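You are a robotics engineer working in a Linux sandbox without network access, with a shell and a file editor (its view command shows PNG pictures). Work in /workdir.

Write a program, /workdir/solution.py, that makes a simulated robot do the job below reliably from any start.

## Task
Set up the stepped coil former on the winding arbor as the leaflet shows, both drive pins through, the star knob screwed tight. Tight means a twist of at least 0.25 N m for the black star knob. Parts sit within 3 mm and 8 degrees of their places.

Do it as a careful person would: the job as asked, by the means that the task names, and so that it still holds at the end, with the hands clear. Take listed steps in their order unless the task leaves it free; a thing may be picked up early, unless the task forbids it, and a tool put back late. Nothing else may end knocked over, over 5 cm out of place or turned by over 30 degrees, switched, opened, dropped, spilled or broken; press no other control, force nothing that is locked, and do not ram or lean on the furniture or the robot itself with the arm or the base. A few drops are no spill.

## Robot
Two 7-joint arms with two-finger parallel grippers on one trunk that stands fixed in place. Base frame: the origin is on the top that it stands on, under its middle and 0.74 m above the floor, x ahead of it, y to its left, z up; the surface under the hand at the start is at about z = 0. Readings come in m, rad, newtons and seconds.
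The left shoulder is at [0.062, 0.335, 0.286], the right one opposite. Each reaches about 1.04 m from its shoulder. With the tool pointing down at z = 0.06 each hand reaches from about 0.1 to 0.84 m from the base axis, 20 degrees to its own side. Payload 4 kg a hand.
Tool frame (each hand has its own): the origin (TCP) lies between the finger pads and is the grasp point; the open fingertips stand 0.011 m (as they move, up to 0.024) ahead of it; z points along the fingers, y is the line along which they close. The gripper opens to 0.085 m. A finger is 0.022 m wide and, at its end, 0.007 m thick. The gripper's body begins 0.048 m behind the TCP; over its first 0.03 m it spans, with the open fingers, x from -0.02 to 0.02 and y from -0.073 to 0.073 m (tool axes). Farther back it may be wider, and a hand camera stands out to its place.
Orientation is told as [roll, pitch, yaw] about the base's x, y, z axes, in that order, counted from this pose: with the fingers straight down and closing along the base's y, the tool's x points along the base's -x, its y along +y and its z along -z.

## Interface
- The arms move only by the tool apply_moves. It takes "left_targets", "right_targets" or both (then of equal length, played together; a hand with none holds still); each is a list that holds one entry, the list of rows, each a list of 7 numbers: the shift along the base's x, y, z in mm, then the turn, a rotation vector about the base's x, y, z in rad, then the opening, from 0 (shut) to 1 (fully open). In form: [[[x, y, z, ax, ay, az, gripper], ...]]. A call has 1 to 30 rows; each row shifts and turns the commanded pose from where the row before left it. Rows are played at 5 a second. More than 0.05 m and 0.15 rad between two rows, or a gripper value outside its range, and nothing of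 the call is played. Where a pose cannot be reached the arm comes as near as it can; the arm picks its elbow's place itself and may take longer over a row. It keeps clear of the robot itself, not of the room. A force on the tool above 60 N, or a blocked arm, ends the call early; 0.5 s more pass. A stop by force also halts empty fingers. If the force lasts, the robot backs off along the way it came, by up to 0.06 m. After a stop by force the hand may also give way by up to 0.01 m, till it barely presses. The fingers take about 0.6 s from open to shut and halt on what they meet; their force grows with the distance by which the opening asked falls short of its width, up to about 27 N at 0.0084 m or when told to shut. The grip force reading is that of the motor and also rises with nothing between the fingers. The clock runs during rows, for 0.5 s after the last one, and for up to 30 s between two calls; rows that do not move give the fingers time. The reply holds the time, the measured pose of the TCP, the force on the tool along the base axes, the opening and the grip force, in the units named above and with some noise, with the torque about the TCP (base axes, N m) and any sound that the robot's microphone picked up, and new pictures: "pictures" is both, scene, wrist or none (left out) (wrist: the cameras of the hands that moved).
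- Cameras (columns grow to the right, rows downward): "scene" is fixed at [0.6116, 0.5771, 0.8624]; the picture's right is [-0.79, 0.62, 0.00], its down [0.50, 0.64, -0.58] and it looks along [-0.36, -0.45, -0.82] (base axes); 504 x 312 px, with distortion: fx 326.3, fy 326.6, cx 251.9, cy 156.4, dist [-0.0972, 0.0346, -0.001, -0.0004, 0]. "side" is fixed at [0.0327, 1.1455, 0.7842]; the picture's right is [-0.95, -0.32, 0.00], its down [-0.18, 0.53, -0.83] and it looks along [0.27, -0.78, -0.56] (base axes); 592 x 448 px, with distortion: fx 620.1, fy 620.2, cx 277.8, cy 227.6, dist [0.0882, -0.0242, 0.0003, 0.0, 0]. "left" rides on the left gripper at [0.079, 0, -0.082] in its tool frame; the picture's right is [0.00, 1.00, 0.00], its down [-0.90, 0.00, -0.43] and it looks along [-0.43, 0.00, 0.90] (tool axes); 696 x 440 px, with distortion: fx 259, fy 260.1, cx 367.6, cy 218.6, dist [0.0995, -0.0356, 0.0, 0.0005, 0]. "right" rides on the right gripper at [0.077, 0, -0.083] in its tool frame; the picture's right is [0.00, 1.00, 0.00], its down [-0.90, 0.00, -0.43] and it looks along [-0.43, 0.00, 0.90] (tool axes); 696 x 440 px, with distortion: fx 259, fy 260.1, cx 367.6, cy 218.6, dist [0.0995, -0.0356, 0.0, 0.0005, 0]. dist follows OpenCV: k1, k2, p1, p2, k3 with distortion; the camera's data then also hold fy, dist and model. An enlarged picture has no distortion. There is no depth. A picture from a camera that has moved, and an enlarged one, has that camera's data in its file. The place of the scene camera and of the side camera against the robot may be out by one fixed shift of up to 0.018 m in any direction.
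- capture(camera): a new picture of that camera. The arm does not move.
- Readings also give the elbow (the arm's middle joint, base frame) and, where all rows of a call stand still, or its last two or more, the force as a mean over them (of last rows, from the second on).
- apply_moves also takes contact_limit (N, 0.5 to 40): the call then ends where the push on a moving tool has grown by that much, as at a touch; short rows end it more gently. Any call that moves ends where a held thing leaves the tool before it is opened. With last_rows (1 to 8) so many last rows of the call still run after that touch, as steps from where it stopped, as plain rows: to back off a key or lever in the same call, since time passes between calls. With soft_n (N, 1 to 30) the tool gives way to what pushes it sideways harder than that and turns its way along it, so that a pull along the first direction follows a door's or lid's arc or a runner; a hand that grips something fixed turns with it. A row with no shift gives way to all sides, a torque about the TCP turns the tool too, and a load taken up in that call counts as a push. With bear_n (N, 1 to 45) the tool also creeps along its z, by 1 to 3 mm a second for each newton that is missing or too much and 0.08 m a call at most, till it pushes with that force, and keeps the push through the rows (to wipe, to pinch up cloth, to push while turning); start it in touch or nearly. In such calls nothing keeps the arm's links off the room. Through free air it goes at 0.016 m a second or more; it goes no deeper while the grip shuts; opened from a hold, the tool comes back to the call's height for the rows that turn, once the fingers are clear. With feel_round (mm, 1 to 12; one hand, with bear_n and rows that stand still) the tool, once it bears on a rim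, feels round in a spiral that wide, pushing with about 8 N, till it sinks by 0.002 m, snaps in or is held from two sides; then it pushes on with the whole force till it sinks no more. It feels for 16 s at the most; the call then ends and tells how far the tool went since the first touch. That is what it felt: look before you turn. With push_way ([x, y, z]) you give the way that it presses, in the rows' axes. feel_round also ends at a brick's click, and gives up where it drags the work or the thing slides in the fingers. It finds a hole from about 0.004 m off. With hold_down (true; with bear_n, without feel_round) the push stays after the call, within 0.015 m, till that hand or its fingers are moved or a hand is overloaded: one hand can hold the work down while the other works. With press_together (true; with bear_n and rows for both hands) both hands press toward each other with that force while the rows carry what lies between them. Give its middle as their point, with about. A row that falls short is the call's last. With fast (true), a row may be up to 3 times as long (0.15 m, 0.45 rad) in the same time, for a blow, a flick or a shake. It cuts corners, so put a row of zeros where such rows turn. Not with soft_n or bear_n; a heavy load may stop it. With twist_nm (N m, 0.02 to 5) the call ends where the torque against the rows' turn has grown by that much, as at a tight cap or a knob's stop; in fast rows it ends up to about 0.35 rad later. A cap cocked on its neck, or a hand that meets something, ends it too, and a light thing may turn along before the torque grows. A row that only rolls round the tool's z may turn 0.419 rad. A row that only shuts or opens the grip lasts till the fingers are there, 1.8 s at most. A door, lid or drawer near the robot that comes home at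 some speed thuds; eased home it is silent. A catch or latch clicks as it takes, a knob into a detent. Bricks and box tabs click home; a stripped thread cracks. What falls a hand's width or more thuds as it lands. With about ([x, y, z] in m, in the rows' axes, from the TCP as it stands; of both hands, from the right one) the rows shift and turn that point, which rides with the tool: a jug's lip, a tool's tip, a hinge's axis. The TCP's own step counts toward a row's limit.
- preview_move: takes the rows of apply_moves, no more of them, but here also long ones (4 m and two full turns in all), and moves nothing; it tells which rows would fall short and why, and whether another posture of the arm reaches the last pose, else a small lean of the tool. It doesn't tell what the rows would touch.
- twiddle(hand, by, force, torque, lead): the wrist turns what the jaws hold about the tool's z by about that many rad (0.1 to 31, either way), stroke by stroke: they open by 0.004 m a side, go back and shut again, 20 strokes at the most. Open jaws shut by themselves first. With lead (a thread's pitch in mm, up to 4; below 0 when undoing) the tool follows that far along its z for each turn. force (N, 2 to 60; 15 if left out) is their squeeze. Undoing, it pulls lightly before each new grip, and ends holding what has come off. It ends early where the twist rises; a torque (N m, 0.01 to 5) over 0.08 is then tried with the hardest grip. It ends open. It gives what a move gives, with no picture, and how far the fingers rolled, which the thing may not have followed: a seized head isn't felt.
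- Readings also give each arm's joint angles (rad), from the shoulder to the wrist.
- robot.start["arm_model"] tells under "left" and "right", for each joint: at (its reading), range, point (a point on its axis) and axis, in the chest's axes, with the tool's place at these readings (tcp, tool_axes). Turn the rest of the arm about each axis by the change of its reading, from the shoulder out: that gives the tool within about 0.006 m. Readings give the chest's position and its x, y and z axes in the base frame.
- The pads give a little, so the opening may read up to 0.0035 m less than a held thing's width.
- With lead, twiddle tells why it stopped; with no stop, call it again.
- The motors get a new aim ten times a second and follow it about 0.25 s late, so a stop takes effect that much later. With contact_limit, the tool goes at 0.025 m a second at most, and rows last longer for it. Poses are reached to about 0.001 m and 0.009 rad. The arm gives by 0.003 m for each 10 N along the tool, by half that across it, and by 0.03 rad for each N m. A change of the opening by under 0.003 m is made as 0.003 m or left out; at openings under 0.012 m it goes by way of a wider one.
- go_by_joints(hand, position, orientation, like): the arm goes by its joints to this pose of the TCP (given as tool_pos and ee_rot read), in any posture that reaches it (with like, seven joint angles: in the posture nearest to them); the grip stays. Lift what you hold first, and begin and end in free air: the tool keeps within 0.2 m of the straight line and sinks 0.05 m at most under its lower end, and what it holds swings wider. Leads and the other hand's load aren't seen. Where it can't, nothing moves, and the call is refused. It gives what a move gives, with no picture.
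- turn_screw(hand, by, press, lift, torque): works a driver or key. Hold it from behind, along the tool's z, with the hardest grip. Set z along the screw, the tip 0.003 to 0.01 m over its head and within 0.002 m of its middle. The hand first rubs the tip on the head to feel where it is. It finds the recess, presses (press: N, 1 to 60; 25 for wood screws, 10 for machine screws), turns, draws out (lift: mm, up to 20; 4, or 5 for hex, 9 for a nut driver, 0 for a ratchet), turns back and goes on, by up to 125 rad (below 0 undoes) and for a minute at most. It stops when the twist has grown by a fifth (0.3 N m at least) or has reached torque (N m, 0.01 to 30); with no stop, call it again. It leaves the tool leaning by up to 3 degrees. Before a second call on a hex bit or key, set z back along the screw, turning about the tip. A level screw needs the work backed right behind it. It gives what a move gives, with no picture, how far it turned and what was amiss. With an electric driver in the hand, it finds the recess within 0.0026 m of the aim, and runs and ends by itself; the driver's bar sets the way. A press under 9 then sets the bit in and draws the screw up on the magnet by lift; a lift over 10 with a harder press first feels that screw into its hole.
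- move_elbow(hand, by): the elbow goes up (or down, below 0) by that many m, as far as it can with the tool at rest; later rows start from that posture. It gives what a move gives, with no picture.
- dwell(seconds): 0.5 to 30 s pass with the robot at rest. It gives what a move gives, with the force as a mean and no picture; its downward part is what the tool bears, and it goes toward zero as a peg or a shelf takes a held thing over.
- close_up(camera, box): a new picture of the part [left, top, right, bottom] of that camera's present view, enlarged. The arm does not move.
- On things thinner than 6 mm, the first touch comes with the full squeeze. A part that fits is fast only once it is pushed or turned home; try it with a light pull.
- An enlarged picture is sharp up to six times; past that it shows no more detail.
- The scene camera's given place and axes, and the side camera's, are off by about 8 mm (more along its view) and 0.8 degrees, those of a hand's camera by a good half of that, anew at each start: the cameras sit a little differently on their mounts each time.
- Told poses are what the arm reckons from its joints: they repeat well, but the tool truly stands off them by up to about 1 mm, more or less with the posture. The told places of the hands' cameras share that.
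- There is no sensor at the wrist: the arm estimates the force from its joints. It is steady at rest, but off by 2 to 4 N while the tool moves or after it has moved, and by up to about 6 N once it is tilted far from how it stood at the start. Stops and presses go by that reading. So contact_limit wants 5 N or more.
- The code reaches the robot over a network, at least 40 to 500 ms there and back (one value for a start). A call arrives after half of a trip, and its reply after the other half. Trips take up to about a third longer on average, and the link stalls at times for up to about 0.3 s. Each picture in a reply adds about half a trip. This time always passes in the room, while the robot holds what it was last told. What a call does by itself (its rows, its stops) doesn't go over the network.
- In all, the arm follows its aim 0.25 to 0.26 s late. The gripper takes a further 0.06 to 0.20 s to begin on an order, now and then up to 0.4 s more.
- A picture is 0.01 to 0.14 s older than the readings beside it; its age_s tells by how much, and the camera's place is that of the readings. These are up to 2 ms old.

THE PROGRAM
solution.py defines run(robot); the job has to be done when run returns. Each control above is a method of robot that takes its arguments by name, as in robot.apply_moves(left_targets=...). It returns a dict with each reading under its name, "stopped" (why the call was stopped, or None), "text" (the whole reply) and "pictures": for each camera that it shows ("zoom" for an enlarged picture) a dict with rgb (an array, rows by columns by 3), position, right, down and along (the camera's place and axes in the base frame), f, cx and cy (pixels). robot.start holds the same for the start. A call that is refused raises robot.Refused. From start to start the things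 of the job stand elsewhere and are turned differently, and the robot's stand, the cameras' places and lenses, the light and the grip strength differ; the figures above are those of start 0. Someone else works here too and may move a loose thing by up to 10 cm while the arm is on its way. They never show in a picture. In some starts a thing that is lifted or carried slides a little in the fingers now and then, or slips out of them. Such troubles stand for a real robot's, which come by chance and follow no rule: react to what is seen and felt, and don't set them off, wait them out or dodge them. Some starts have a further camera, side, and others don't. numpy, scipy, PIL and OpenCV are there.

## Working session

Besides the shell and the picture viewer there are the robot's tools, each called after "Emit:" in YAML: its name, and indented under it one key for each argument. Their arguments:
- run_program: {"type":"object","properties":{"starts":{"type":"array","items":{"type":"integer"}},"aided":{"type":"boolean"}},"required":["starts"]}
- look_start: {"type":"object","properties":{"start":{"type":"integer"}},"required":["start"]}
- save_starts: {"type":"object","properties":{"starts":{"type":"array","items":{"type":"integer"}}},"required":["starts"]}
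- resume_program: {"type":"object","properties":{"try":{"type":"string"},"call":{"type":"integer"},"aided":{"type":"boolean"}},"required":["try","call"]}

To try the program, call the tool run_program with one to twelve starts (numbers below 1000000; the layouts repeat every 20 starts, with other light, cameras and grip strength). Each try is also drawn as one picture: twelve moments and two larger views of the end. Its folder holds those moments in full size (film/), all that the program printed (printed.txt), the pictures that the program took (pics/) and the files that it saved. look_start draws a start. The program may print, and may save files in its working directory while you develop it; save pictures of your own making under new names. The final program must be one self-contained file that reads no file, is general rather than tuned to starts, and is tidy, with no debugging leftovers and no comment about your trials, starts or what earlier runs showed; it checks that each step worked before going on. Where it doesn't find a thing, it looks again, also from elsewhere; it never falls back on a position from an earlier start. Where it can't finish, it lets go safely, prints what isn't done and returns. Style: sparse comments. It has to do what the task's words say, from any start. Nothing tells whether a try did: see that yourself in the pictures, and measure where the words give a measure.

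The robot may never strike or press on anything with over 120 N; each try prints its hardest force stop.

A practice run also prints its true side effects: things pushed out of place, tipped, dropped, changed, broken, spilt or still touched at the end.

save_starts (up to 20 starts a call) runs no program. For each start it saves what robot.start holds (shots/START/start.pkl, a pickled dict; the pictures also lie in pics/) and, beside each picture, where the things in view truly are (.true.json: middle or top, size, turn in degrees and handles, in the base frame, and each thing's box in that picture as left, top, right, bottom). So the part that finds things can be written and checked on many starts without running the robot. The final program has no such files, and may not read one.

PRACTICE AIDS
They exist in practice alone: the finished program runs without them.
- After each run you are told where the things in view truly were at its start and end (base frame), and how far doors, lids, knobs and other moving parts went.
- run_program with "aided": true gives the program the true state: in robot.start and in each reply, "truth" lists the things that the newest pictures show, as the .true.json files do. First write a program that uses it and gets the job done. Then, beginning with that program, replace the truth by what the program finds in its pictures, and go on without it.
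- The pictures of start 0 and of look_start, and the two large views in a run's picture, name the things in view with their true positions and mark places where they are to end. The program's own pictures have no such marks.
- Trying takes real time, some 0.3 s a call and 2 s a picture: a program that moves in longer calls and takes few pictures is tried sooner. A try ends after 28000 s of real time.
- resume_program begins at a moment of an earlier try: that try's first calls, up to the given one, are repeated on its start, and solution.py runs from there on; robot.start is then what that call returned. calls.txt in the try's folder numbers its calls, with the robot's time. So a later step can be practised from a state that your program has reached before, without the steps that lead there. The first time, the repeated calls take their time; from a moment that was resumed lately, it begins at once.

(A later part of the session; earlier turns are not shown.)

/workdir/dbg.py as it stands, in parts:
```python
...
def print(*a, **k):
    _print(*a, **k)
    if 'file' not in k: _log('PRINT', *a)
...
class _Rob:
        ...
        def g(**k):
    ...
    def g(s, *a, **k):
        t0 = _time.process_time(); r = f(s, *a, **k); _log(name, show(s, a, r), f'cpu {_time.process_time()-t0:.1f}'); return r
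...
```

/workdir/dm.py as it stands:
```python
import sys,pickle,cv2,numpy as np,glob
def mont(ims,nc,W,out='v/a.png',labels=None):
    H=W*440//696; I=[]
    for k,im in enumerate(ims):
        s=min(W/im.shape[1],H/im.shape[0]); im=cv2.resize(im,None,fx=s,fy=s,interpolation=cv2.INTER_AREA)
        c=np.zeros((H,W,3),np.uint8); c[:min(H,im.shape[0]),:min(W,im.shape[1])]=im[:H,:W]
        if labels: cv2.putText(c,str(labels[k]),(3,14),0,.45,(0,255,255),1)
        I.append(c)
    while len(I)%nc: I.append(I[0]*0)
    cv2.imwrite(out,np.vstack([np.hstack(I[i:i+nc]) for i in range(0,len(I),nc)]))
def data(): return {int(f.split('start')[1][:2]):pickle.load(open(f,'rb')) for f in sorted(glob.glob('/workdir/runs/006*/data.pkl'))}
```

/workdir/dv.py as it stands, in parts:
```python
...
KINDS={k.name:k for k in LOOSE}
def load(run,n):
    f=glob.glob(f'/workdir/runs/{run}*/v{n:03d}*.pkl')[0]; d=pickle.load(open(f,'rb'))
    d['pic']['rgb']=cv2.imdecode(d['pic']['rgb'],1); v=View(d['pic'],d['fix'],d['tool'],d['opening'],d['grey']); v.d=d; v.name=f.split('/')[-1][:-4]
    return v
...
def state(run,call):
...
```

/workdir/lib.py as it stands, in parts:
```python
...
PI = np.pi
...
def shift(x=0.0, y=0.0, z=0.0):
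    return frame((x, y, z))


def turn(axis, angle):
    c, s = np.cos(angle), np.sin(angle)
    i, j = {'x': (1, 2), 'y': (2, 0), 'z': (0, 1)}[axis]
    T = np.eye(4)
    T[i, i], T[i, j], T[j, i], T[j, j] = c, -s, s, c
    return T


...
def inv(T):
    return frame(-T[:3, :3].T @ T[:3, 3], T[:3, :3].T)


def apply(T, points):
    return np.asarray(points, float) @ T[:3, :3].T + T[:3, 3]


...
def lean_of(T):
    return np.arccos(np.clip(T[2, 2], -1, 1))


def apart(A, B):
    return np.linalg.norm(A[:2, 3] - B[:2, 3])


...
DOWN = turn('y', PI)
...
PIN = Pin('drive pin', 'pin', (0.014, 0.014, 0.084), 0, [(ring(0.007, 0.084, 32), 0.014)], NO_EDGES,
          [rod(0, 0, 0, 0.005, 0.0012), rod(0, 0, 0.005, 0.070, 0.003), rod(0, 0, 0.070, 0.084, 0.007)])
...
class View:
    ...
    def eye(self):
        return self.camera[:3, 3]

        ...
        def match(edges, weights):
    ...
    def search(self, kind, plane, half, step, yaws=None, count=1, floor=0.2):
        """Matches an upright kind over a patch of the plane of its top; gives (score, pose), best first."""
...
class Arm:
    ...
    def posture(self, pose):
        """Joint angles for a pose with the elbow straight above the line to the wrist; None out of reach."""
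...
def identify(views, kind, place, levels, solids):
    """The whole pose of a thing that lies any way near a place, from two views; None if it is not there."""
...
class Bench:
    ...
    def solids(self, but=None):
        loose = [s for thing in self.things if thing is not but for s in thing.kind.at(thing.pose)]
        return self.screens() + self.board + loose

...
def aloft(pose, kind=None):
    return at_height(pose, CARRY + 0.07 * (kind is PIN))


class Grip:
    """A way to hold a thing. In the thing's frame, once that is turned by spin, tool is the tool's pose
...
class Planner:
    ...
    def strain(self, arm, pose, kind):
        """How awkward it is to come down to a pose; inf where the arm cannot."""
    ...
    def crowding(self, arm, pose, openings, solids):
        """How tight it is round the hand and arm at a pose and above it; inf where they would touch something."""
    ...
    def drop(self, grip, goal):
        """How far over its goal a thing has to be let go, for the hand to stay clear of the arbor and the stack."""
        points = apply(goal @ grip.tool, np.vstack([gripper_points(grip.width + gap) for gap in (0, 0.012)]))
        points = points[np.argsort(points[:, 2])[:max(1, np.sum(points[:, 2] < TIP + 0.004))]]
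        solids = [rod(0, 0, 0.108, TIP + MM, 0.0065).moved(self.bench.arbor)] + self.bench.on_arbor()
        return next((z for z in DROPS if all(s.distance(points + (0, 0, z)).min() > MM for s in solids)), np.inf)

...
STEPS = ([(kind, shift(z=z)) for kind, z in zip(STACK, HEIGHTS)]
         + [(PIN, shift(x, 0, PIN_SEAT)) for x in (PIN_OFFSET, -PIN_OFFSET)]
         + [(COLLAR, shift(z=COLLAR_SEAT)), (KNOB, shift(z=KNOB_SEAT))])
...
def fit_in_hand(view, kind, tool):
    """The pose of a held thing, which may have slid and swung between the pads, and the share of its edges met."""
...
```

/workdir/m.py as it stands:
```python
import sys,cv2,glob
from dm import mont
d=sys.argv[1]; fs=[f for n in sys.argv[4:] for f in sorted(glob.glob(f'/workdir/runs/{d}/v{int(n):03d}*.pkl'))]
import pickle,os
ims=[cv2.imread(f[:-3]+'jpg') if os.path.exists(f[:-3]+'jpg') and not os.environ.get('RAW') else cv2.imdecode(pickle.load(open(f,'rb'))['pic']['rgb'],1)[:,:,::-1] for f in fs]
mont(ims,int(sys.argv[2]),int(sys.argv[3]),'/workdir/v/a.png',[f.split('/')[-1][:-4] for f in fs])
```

View /workdir/v/a.png

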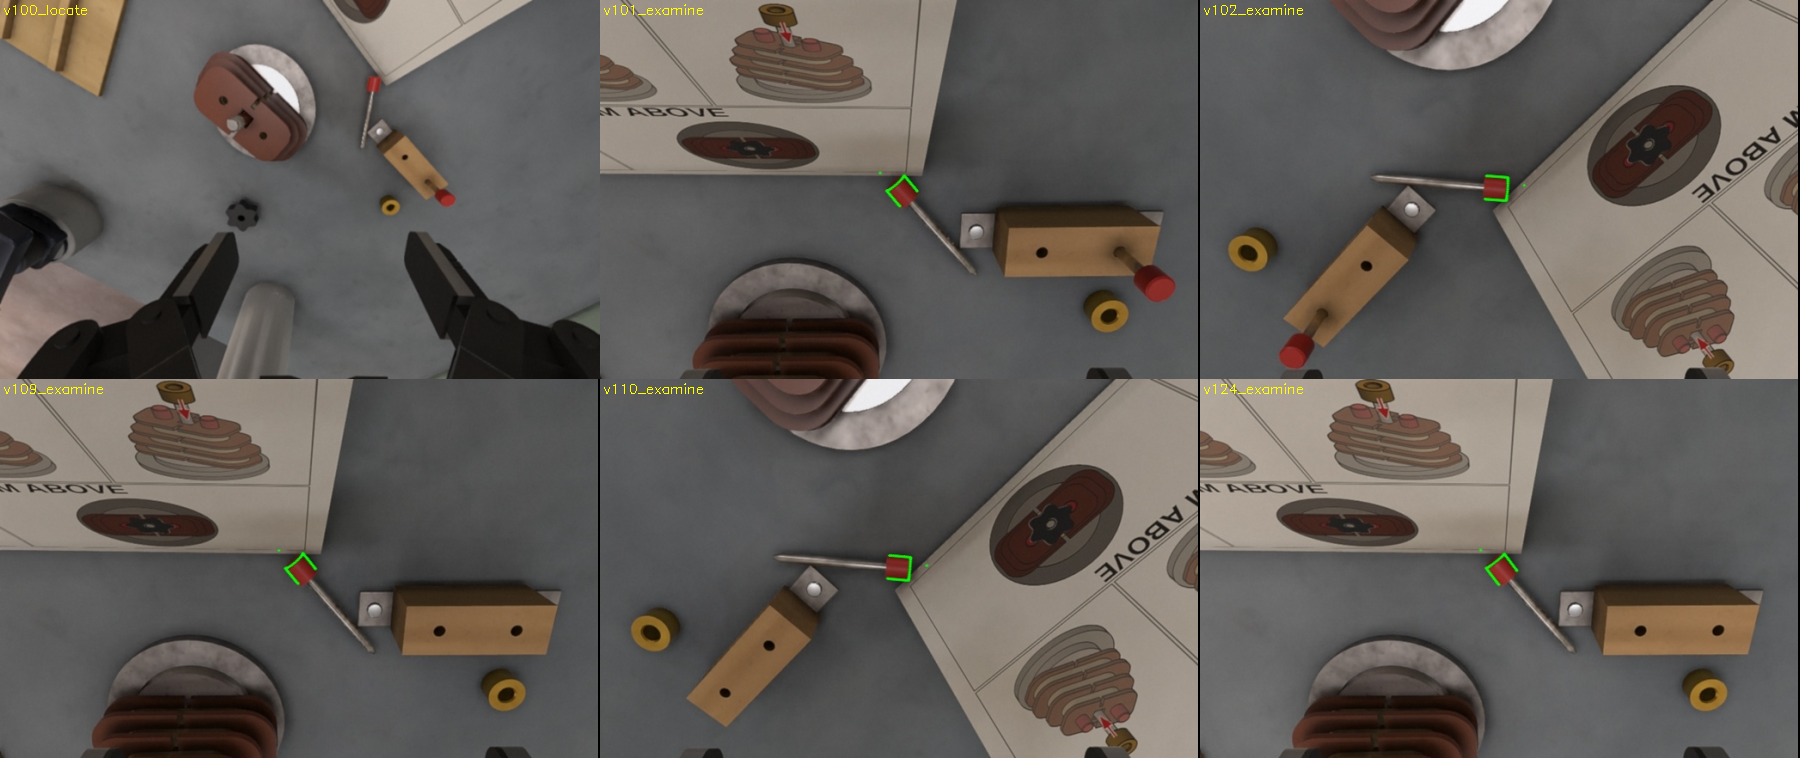

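```bash
cd /workdir; python m.py 025_start44 4 470 105 106 107 108 109 110 111 112 113 114 115 116 117 118 119 120; grep -a "" runs/025_start44/log.txt | awk -F'[[|]' '$2>=517 && $2<=602' | grep -av "look\|notice" | cut -c1-220
```

```text
[517|1158] identify drive pin [370.3  25.6  89. ] [0.0, np.float64(0.08), np.float64(0.084)] ['v103_examine', 'v104_examine'] None cpu 4.8
[523|1181] identify drive pin [416. 119.   5.] [0.0] ['v105_examine', 'v106_examine'] ('[391.3  44.5  16.5] y-107.7 l97.1', 'err [-21.8 -66.9   6.3] -67.7 tilt 86') cpu 6.3
[523|1181] locate drive pin [370.3  25.6 227.3] cpu 12.0
[523|1181] STEP drive pin
[523|1181] plan drive pin [391.3  44.5  16.5] y-107.7 l97.1 left spin 0.0 tilt -0.99 tip [-1.3  0.  69.2] w 14.0 gap 20 mounts True cpu 0.5
[527|1196] plan drive pin [391.3  44.5  16.5] y-107.7 l97.1 left spin 0.0 tilt -0.99 tip [-1.3  0.  69.2] w 14.0 gap 20 mounts True cpu 0.4
[531|1201]     fit confirm drive pin 0.66 d [0.3 0.4 0.6] [-0.3  0.1 -0. ] -> [391.   45.1  16.1] y-107.7 l97.2 err [-22.3 -66.2   5.9] -67.7 tilt 86
[534|1206] creep left off [ 0.2 -0.1 -0. ] F [1.1 2.2 2.5] None cpu 0.0
[536|1213] creep left off [0.1 0.2 0.1] F [1.7 3.2 0.5] None cpu 0.0
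[541|1228]     fit fit_in_hand drive pin 0.54 d [ 3.3  0.1 -0.5] [ 0.4 -0.9  0. ] -> [370.6 197.  136.1] y-90.2 l1.1 err [ -0.7  -3.2 -70.9] 9.8 tilt 176
[541|1228]     fit fit_in_hand drive pin 0.40 d [ 1.2  0.3 -0.4] [ 0.  -0.5  0. ] -> [370.9 202.1 125.8] y-90.2 l7.1 err [ -0.4  -4.1 -81.5] 9.8 tilt 176
[541|1228]     fit sight_arbor winding arbor 0.97 d [ 1.4  0.3 -0.6] [0. 0. 0.] -> [369.7  41.3  -0.6] y89.8 l0.0 err [-0.3  1.3 -1.1] -0.2 tilt 0
[541|1228]     fit sight_arbor small cheek plate 0.97 d [-0.3  0.3  0.1] [0. 0. 0.] -> [369.4  41.   78.5] y89.8 l0.0 err [-0.6  1.  -1. ] -0.2 tilt 180
[548|1243] creep left off [-0.4  0.7  0.4] F [0.  2.1 2.9] None cpu 0.0
[553|1249]     fit is_seated drive pin 0.81 d [-0.3  0.4  1.7] [ 0.4 -1.6  0. ] -> [369.9  62.3  15.1] y-90.2 l1.6 err [  1.6  20.5 -63.9] 18.8 tilt 145
[553|1249] is_seated drive pin False cpu 0.0
[553|1249] PRINT Trying again: the drive pin is not on its seat.
[557|1256] suspects drive pin [array([344.,  67.,   5.])] cpu 0.1
[563|1271] identify drive pin [369.5  62.   88. ] [0.0, np.float64(0.078), np.float64(0.083)] ['v113_examine', 'v114_examine'] ('[406.    0.8  61.8] y120.2 l69.5', 'err [ 18.9  -7.8 -44.4] 49.2 tilt 145') cpu 7.3
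[563|1271] locate drive pin [369.5  62.   13.4] cpu 7.8
[563|1271] STEP drive pin
[563|1271] plan drive pin [ 449.6 -156.9    4. ] y0.0 l0.0 right spin 3.7 tilt 0.00 tip [ 0.   0.  72.2] w 14.0 gap 20 mounts True cpu 2.3
[567|1292] plan drive pin [ 449.8 -157.2    4. ] y0.0 l0.0 right spin 3.7 tilt 0.00 tip [ 0.   0.  72.2] w 14.0 gap 20 mounts True cpu 1.5
[571|1298]     fit measure drive pin 1.00 d [-0.1 -0.   0. ] [0. 0. 0.] -> [ 449.7 -157.2    4. ] y0.0 l0.0 err [-0.3 -0.2  0. ] -90.0 tilt 0
[573|1301] creep right off [-1.  -0.8 -0.1] F [2.  2.3 1.2] None cpu 0.0
[575|1306] creep right off [-0.1  1.1  0.3] F [ 0.7  0.5 -0.6] None cpu 0.0
[580|1312]     fit fit_in_hand drive pin 0.98 d [-0.1 -0.1 -1.3] [ 0.  -0.7  0. ] -> [368.9 -27.  133.2] y-90.0 l0.7 err [-0.1 -0.5 -1.8] -60.0 tilt 1
[580|1312]     fit sight_arbor winding arbor 0.99 d [-1.2 -0.4  0.6] [0. 0. 0.] -> [370.   40.1  -0.1] y89.8 l0.0 err [ 0.   0.1 -0.6] -0.2 tilt 0
[580|1312]     fit sight_arbor small cheek plate 0.70 d [-0.   0.2  0.2] [0.  0.  0.1] -> [369.9  40.1  79.1] y89.8 l0.0 err [-0.1  0.1 -0.4] -0.2 tilt 180
[587|1325] creep right off [0.1 0.4 0.2] F [-0.3  1.   1.5] None cpu 0.0
[592|1332]     fit is_seated drive pin 1.00 d [-0.5  0.3  0.6] [-0.  -0.3 -0. ] -> [370.2  61.5  14.5] y-90.2 l0.3 err [ 0.2 -0.2  0.5] -60.2 tilt 0
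[592|1332] is_seated drive pin True cpu 0.1
[593|1334] STEP drive pin
[593|1334] PRINT Trying again: the hands cannot get at the drive pin.
[596|1340] suspects drive pin [array([289., 126.,   5.])] cpu 0.2
[602|1352] identify drive pin [371.   63.8 103. ] [0.0, np.float64(0.084), np.float64(0.098)] ['v121_examine', 'v122_examine'] None cpu 7.4
```

View /workdir/v/a.png

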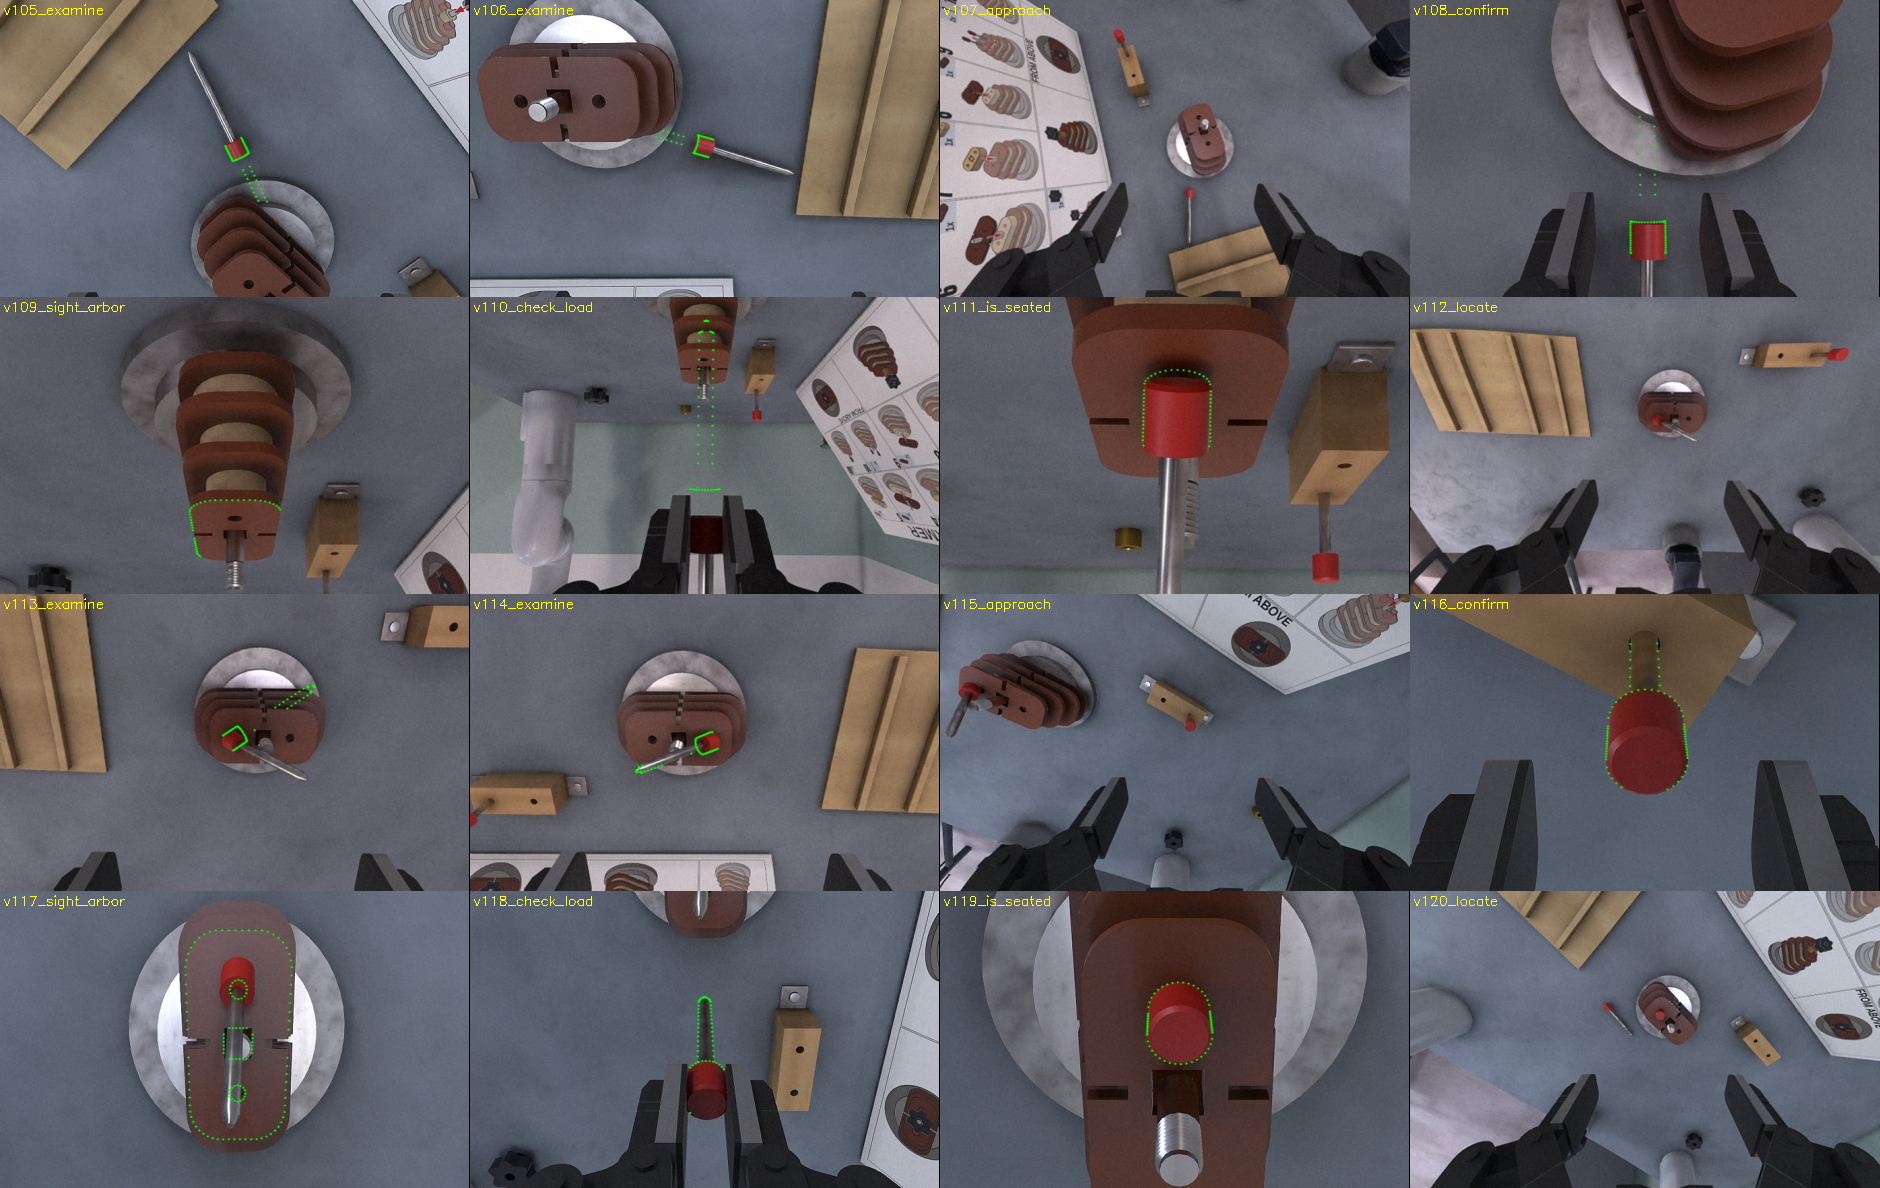

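```bash
cd /workdir; cat t17.py; cat > t19.py <<'EOF'
# regression of identify over all logged cases
from dv import *
import re,sys,time,lib
from multiprocessing import Pool
def cases(pat):
    out=[]
    for f in sorted(glob.glob('/workdir/runs/*/log.txt')):
        run=f.split('/')[-2]
        if int(run[:3])<20: continue
        for l in open(f,errors='ignore'):
            m=re.match(r"\[(\d+)\|\d+\] identify (.*?) \[(.*?)\] \[(.*?)\] \['v(\d+)_\w+', 'v(\d+)_\w+'\]",l)
            if m and re.search(pat,m[2]+' '+run): out.append((run,int(m[1]),m[2],np.array(m[3].split(),float)/1e3,eval('['+m[4]+']'),int(m[5]),int(m[6])))
    return out
def err(kind,p,truth):
    ts=[t for t in truth if kind.name.split()[-1] in t['name'] and kind.name.split()[0] in t['name']]
    if not ts: return 'no truth'
    c=apply(p,(0,0,kind.height/2)); t=min(ts,key=lambda t:np.linalg.norm(c-t['centre']))
    return f"err {np.linalg.norm(c-t['centre'])*1e3:.1f} lean {np.degrees(lean_of(p)):.0f}/{t.get('tilt')}"
def one(c):
    run,call,name,place,levels,a,b=c
    try: job=state(run,call); vs=[load(run,a),load(run,b)]
    except Exception as e: return f'{run} {call} skip {e!r}'
    k=KINDS[name]; job.bench.things=[t for t in job.bench.things if t.kind is not k or np.linalg.norm((t.place-place)[:2])>0.025]
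    t0=time.process_time(); r=identify(vs,k,place,levels,job.bench.solids())
    ts=[t for t in vs[1].d['truth'] if name.split()[-1] in t['name'] and name.split()[0] in t['name']]
    near=min([np.linalg.norm((t['centre']-place)[:2]) for t in ts],default=9)
    return f"{run} {call} v{a} {name} near {near*1e3:.0f} -> {r and err(k,r.pose,vs[1].d['truth'])} cpu {time.process_time()-t0:.1f}"
if __name__=='__main__':
    cs=cases(sys.argv[1]); cs=[c for c in cs if not (c[0]=='025_start43' and c[1]>560)]
    with Pool(2) as p:
        for r in p.imap(one,cs): print(r,flush=True)
EOF
OMP_NUM_THREADS=1 python t19.py pin
```

```text
from dv import *
import sys,lib
def story(run,call,ns,kind,place,levels=(0,)):
    job=state(run,call); solids=[s for t in job.bench.things if t.kind is not kind for s in t.kind.at(t.pose)]+job.bench.screens()+job.bench.board
    vs=[load(run,n) for n in ns]; place=np.array(place)
    tr=[t for t in vs[-1].d['truth'] if kind.name.split()[-1] in t['name']]; print([(t['centre'],t['tilt'],t['yaw']) for t in tr])
    slack=(3*MM,)*3+(.1,.1,.1 if kind.period else 0)
    for view,other in (vs,vs[::-1]):
      for pose in view.guesses(kind,place,levels):
        a=apply(pose,(0,0,kind.height/2))*1e3,np.degrees(lean_of(pose))
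        pose,q0 = fit([view], kind, pose, slack, solids, 3 * MM, True)
        middle = apply(pose, kind.middle)
        slides = [shift(*view.along_ray(middle, middle[2] + z) - middle) @ pose for z in np.arange(-12, 13) * MM]
        pose = other.best_of(other.edges(kind, pose), np.array(slides))
        for reach in (3 * MM, 1.5 * MM): pose, share = fit(vs, kind, pose, slack, solids, reach, True)
        if share>.4: print('%s %.0f'%a,'%.2f'%q0,'->',apply(pose,(0,0,kind.height/2))*1e3,'%.0f %.2f'%(np.degrees(lean_of(pose)),share),would_stay(kind,pose,solids))
if __name__=='__main__': story('023_start42',640,(125,126),PIN,(.263,-.171,.005))
023_start42 590 v115 drive pin near 3 -> err 1.3 lean 0/2 cpu 4.1
023_start42 646 v125 drive pin near 36 -> err 2.6 lean 85/86 cpu 5.4
023_start42 683 v132 drive pin near 38 -> err 1.4 lean 88/87 cpu 5.6
023_start42 715 v137 drive pin near 37 -> err 2.1 lean 86/87 cpu 5.5
023_start42 750 v144 drive pin near 37 -> err 2.0 lean 86/87 cpu 2.9
023_start42 787 v151 drive pin near 37 -> err 1.9 lean 84/87 cpu 5.5
025_start43 493 v101 drive pin near 38 -> err 70.3 lean 87/86 cpu 2.9
025_start43 533 v109 drive pin near 36 -> err 70.5 lean 90/86 cpu 3.0
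025_start43 542 v112 drive pin near 36 -> err 70.5 lean 88/86 cpu 2.9
025_start43 551 v115 drive pin near 35 -> err 70.3 lean 88/86 cpu 2.9
025_start43 560 v118 drive pin near 35 -> err 70.3 lean 87/86 cpu 2.8
025_start44 517 v103 drive pin near 137 -> None cpu 6.6
025_start44 523 v105 drive pin near 34 -> err 70.6 lean 97/86 cpu 5.8
025_start44 563 v113 drive pin near 19 -> err 48.8 lean 69/145 cpu 8.0
025_start44 602 v121 drive pin near 2 -> None cpu 7.4
025_start44 608 v123 drive pin near 36 -> err 2.3 lean 85/86 cpu 6.4
025_start45 506 v99 drive pin near 48 -> None cpu 8.7
025_start45 512 v101 drive pin near 36 -> err 6.1 lean 85/86 cpu 6.1
025_start45 530 v106 drive pin near 33 -> err 2.7 lean 88/86 cpu 6.0
025_start45 563 v113 drive pin near 38 -> err 1.0 lean 88/86 cpu 6.3
025_start45 597 v120 drive pin near 38 -> err 3.1 lean 85/86 cpu 5.7
```

```bash
cd /workdir; python m.py 025_start45 4 470 101 102 104 106 107 109 111 113 114 116 118 120 121 123 125 126; grep -a "" runs/025_start45/log.txt | awk -F'[[|]' '$2>=512 && $2<=630' | grep -av "look\|notice\|creep\|STEP\|arbor" | cut -c1-200
```

```text
[512|1052] identify drive pin [ 291. -173.    5.] [0.0] ['v101_examine', 'v102_examine'] ('[ 367.6 -193.6    6.7] y165.1 l84.7', 'err [ 0.8 -2.4  5.6] -76.9 tilt 86') cpu 6.1
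[512|1052] locate drive pin [ 365.9 -154.8  280. ] cpu 13.2
[512|1052] plan drive pin [ 367.6 -193.6    6.7] y165.1 l84.7 left spin -3.1 tilt 0.78 tip [ 3.   0.  69.7] w 14.0 gap 20 mounts True cpu 0.8
[516|1080] plan drive pin [ 367.6 -193.6    6.7] y165.1 l84.7 left spin -3.1 tilt 0.78 tip [ 3.   0.  69.7] w 14.0 gap 20 mounts True cpu 0.7
[520|1084]     fit confirm drive pin 0.29 d [0.1 0.3 0.1] [0.3 0.5 0. ] -> [ 367.5 -193.8    6.6] y164.9 l85.2 err [ 0.7 -2.4  5.1] -77.1 tilt 86
[520|1084] PRINT Trying again: the drive pin does not lie as expected.
[524|1096] suspects drive pin [array([ 294., -174.,    5.])] cpu 0.2
[530|1108] identify drive pin [ 294. -174.    5.] [0.0] ['v106_examine', 'v107_examine'] ('[ 370.  -187.8    4.6] y172.1 l88.5', 'err [2.5 0.7 0.7] -69.9 tilt 86') cpu 6.3
[530|1108] locate drive pin [ 292.8 -176.7   13.8] cpu 6.9
[530|1108] plan drive pin [ 370.  -187.8    4.6] y172.1 l88.5 left spin 3.1 tilt 0.96 tip [ 1.4  0.  69.9] w 14.0 gap 20 mounts True cpu 0.8
[533|1120] plan drive pin [ 370.  -187.8    4.6] y172.1 l88.5 left spin 3.1 tilt 0.96 tip [ 1.4  0.  69.9] w 14.0 gap 20 mounts True cpu 0.6
[537|1124]     fit confirm drive pin 0.56 d [ 0.3 -0.7  0. ] [-0.8 -0.2  0. ] -> [ 370.1 -187.1    4.4] y172.1 l88.3 err [2.5 0.8 0.6] -69.9 tilt 86
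[547|1145]     fit fit_in_hand drive pin 0.96 d [-1.3 -0.9  1.5] [-0.5  1.7  0. ] -> [373.9 261.2 136.5] y89.6 l1.8 err [-0.5 -0.6 -0.5] -12.4 tilt 2
[547|1145] PRINT Trying again: the drive pin sits too badly in the fingers.
[547|1145] free_spot [130.4 -59.6   3.2] y-135.0 l86.5 cpu 1.7
[557|1181] suspects drive pin [array([187.,  -4.,   5.])] cpu 0.1
[563|1194] identify drive pin [187.  -4.   5.] [0.0] ['v113_examine', 'v114_examine'] ('[130.2 -60.4   4.6] y44.7 l88.0', 'err [-0.1  0.2  1. ] -69.3 tilt 86') cpu 4.4
[563|1194] locate drive pin [184.7  -5.3   7.9] cpu 4.9
[563|1194] plan drive pin [130.2 -60.4   4.6] y44.7 l88.0 left spin -3.1 tilt 0.96 tip [ 1.5  0.  69.9] w 14.0 gap 20 mounts True cpu 0.9
[566|1204] plan drive pin [130.2 -60.4   4.6] y44.7 l88.0 left spin -3.1 tilt 0.96 tip [ 1.5  0.  69.9] w 14.0 gap 20 mounts True cpu 0.8
[570|1209]     fit confirm drive pin 0.68 d [1.4 0.1 0. ] [-0.2 -0.9 -0. ] -> [130.2 -60.2   3.2] y44.8 l87.1 err [-0.2  0.5  0.3] -69.2 tilt 86
[581|1237]     fit fit_in_hand drive pin 0.98 d [-0.5  0.6  0.7] [ 0.6  0.6 -0. ] -> [371.4 256.7 135.1] y89.6 l0.6 err [-0.2 -1.  -0.9] -9.4 tilt 1
[581|1237] PRINT Trying again: the drive pin sits too badly in the fingers.
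[581|1237] free_spot [130.4 -59.6   3.2] y-135.0 l86.5 cpu 1.7
[591|1273] suspects drive pin [array([188.,  -4.,   5.])] cpu 0.2
[597|1285] identify drive pin [188.  -4.   5.] [0.0] ['v120_examine', 'v121_examine'] ('[134.6 -63.2   0.7] y48.4 l85.3', 'err [ 2.4 -1.8 -0.9] -67.6 tilt 86') cpu 6.2
[597|1285] locate drive pin [184.7  -5.3   7.9] cpu 6.8
[597|1285] plan drive pin [134.6 -63.2   0.7] y48.4 l85.3 right spin -3.1 tilt 0.91 tip [ 1.8  0.  70. ] w 14.0 gap 20 mounts True cpu 1.5
[601|1315] plan drive pin [134.6 -63.2   0.7] y48.4 l85.3 right spin -3.1 tilt 0.91 tip [ 1.8  0.  70. ] w 14.0 gap 20 mounts True cpu 0.8
[605|1320]     fit confirm drive pin 0.56 d [0.3 0.2 0.2] [-0.3 -1.  -0. ] -> [134.7 -62.9   0.5] y48.4 l84.4 err [ 2.2 -1.5 -0.4] -67.6 tilt 86
[616|1344]     fit fit_in_hand drive pin 0.67 d [ 2.2 -0.2  2.1] [-0.6 -1.5 -0. ] -> [ 367.4 -366.1  137. ] y-90.3 l1.6 err [0.9 2.  0. ] -15.3 tilt 2
[616|1344]     fit fit_in_hand drive pin 0.00 d [0. 0. 0.] [0. 0. 0.] -> [ 367.5 -339.6  125.5] y-90.3 l17.2 err [  0.9  15.  -13.4] -15.3 tilt 2
[622|1351]     fit fit_in_hand drive pin 0.98 d [0.2 0.1 0.3] [ 0.1 -0.1 -0. ] -> [ 373.3 -290.4  136. ] y-88.7 l0.2 err [0.3 1.7 0. ] -14.7 tilt 0
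```

View /workdir/v/a.png

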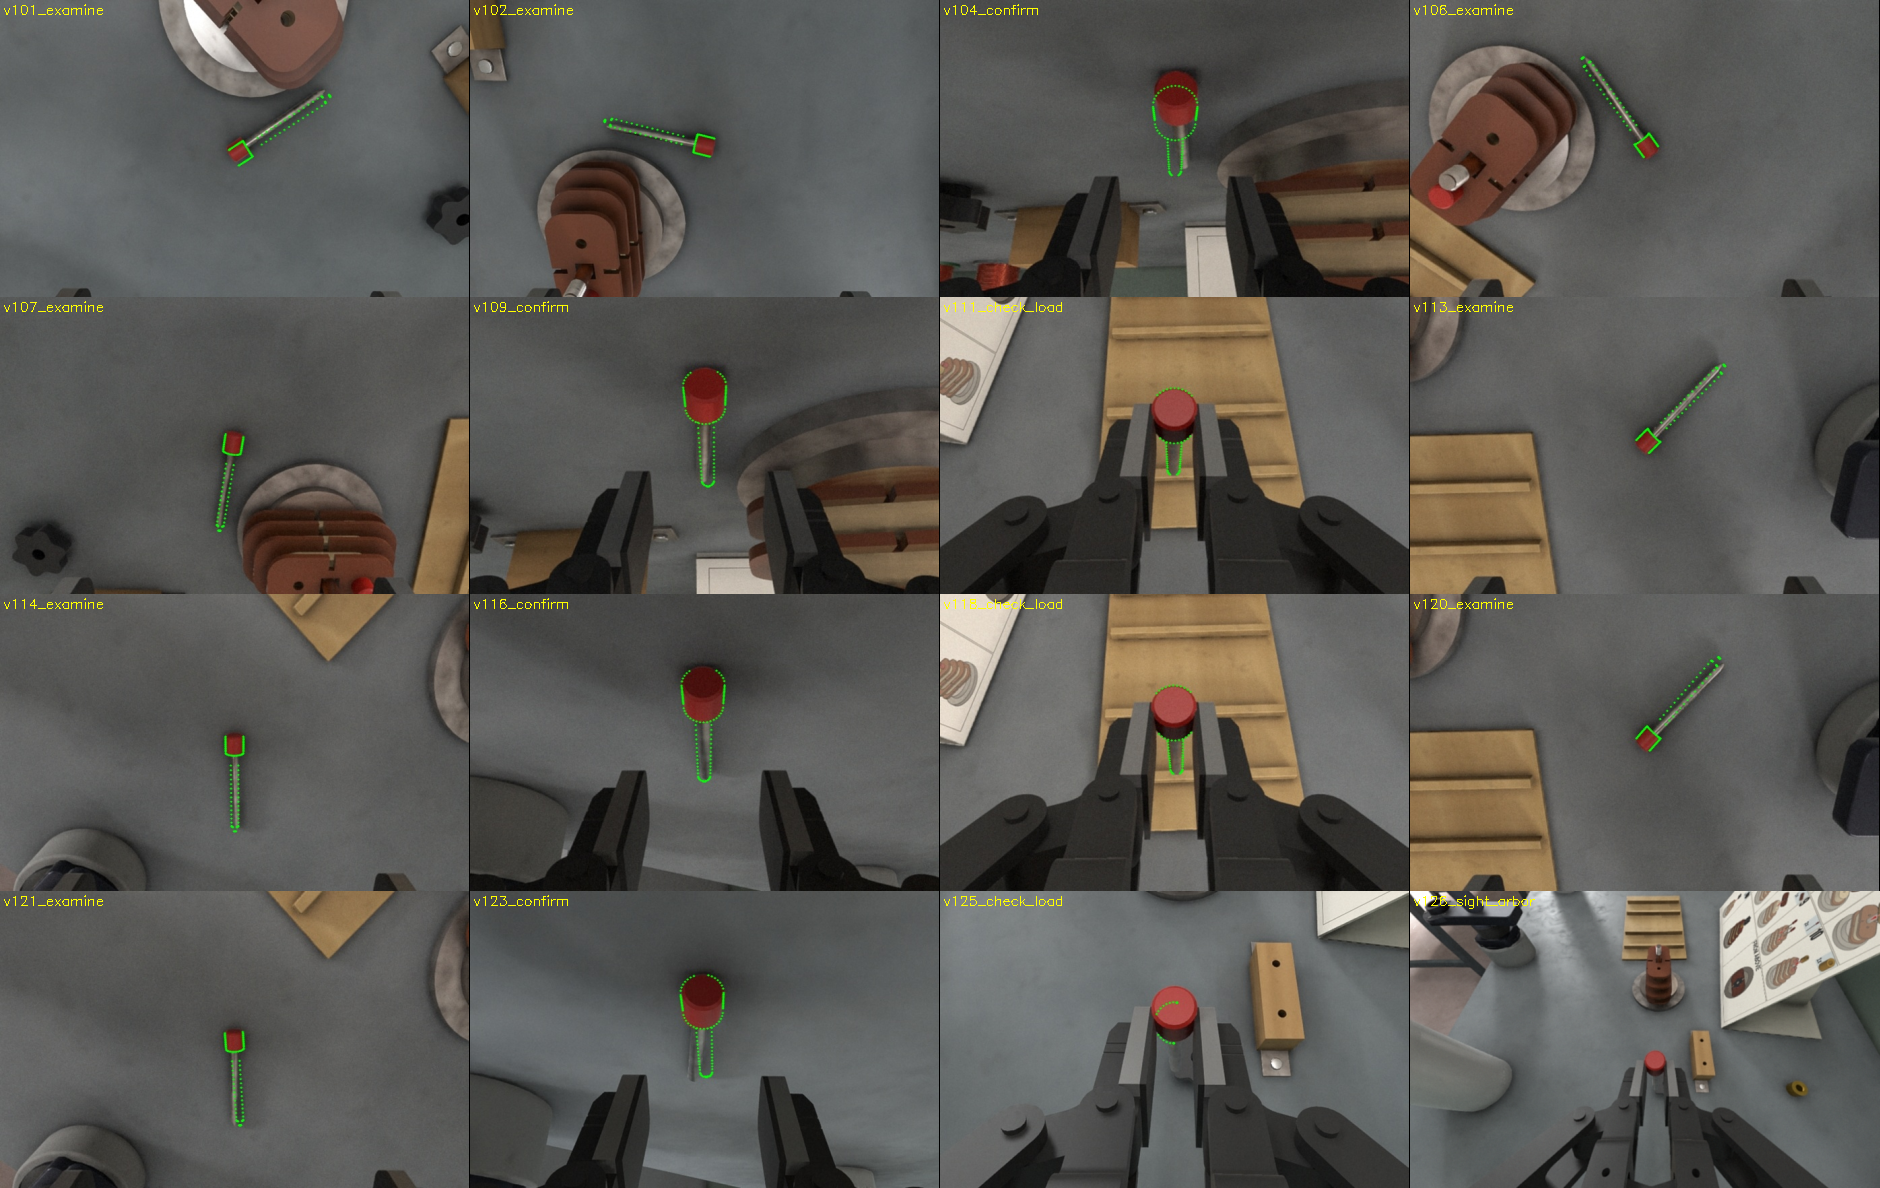

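```bash
cd /workdir; cat > t20.py <<'EOF'
from dv import *
job=state('025_start45',535); pl=job.planner; b=job.bench
v=load('025_start45',111); name,tool=v.d['hold']; 
pose,q=fit_in_hand(v,PIN,tool); tool2=inv(pose)@v.tool
arm=job.arms[1]; g=Grip(arm,PIN,0,np.eye(4),0,.0048,.014,(.02,),True); goal=b.arbor@STEPS[len(b.mounted)][1]
b.things=[t for t in b.things if t.kind is not PIN]
for T in (tool,tool2):
    g.tool=T; print(T[:3,3]*1e3,lean_of(T@DOWN))
    for yaw in np.arange(0,6.2,PI/6):
        way=goal@turn('z',yaw); p=way@T; s=pl.strain(arm,p,PIN)
        sol=[s for s in b.solids() if apart(s.pose,b.arbor)>0.03]
        print('%.2f'%yaw,pl.drop(g,way),'%.2f'%s,pl.crowding(arm,shift(z=.005)@p,[.026],sol),arm.posture(p),arm.posture(aloft(p,PIN)))
EOF
python t20.py
```

```text
[21.7  0.  84. ] 0.9642126883717436
0.00 0.013000000000000001 0.38 0 [ 0.53  0.79  0.    2.15 -1.95  0.87  2.91] [ 0.53  0.35  0.    2.02 -1.43  0.8   2.14]
0.52 inf 0.13 0 [ 0.9   0.77  0.    2.41  0.15 -1.    0.01] [ 0.9   0.19  0.    2.26  0.44 -0.29 -0.34]
1.05 inf 0.47 0 [ 1.35  0.77  0.    2.26 -0.88 -0.89  0.1 ] [ 1.35  0.28  0.    2.12  1.63  0.64 -2.19]
1.57 inf 0.25 0 [ 1.5   0.87  0.    1.82  1.34  1.   -2.59] [ 1.5   0.53  0.    1.71  1.11  1.16 -2.11]
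2.09 0.013000000000000001 0.25 inf [ 1.45  1.07  0.    1.24  0.87  1.42 -2.39] [ 1.45  0.82  0.    1.12  0.86  1.66 -2.11]
2.62 0.013000000000000001 inf inf None None
3.14 0.013000000000000001 inf inf None None
3.67 0.013000000000000001 inf inf None None
4.19 0.013000000000000001 inf inf None None
4.71 inf inf inf None None
5.24 inf 0.23 inf [ 0.53  1.15  0.    1.05 -0.79  1.57  2.36] [ 0.53  0.92  0.    0.92 -0.82  1.82  2.1 ]
5.76 inf 0.22 0 [ 0.46  0.92  0.    1.66 -1.16  1.1   2.5 ] [ 0.46  0.61  0.    1.55 -1.02  1.3   2.1 ]
[20.6   0.25 83.18] 0.9349107400431516
0.00 inf 0.31 0 [ 0.55  0.77  0.    2.13 -1.93  0.83  2.86] [ 0.55  0.34  0.    2.   -1.37  0.79  2.06]
0.52 inf 0.14 0 [ 0.9   0.74  0.    2.39  0.16 -0.93 -0.01] [ 0.9   0.19  0.    2.23  0.57 -0.24 -0.47]
1.05 inf 0.42 0 [ 1.33  0.75  0.    2.25 -0.88 -0.84  0.12] [ 1.33  0.27  0.    2.1   1.56  0.61 -2.11]
1.57 inf 0.24 0 [ 1.48  0.85  0.    1.82  1.33  0.97 -2.58] [ 1.48  0.51  0.    1.7   1.08  1.14 -2.08]
2.09 0.03 0.25 inf [ 1.44  1.05  0.    1.26  0.86  1.39 -2.39] [ 1.44  0.81  0.    1.13  0.84  1.64 -2.1 ]
2.62 0.013000000000000001 inf 0 [ 1.33  1.37  0.    0.49  0.66  1.96 -2.33] None
3.14 0.013000000000000001 inf inf None None
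3.67 0.013000000000000001 inf inf None None
4.19 0.03 inf inf None None
4.71 inf inf inf None None
5.24 inf 0.23 0.5961521106967185 [ 0.54  1.13  0.    1.06 -0.77  1.55  2.35] [ 0.54  0.91  0.    0.92 -0.8   1.81  2.09]
5.76 inf 0.22 0 [ 0.47  0.91  0.    1.66 -1.14  1.08  2.47] [ 0.47  0.6   0.    1.54 -0.99  1.29  2.07]
```

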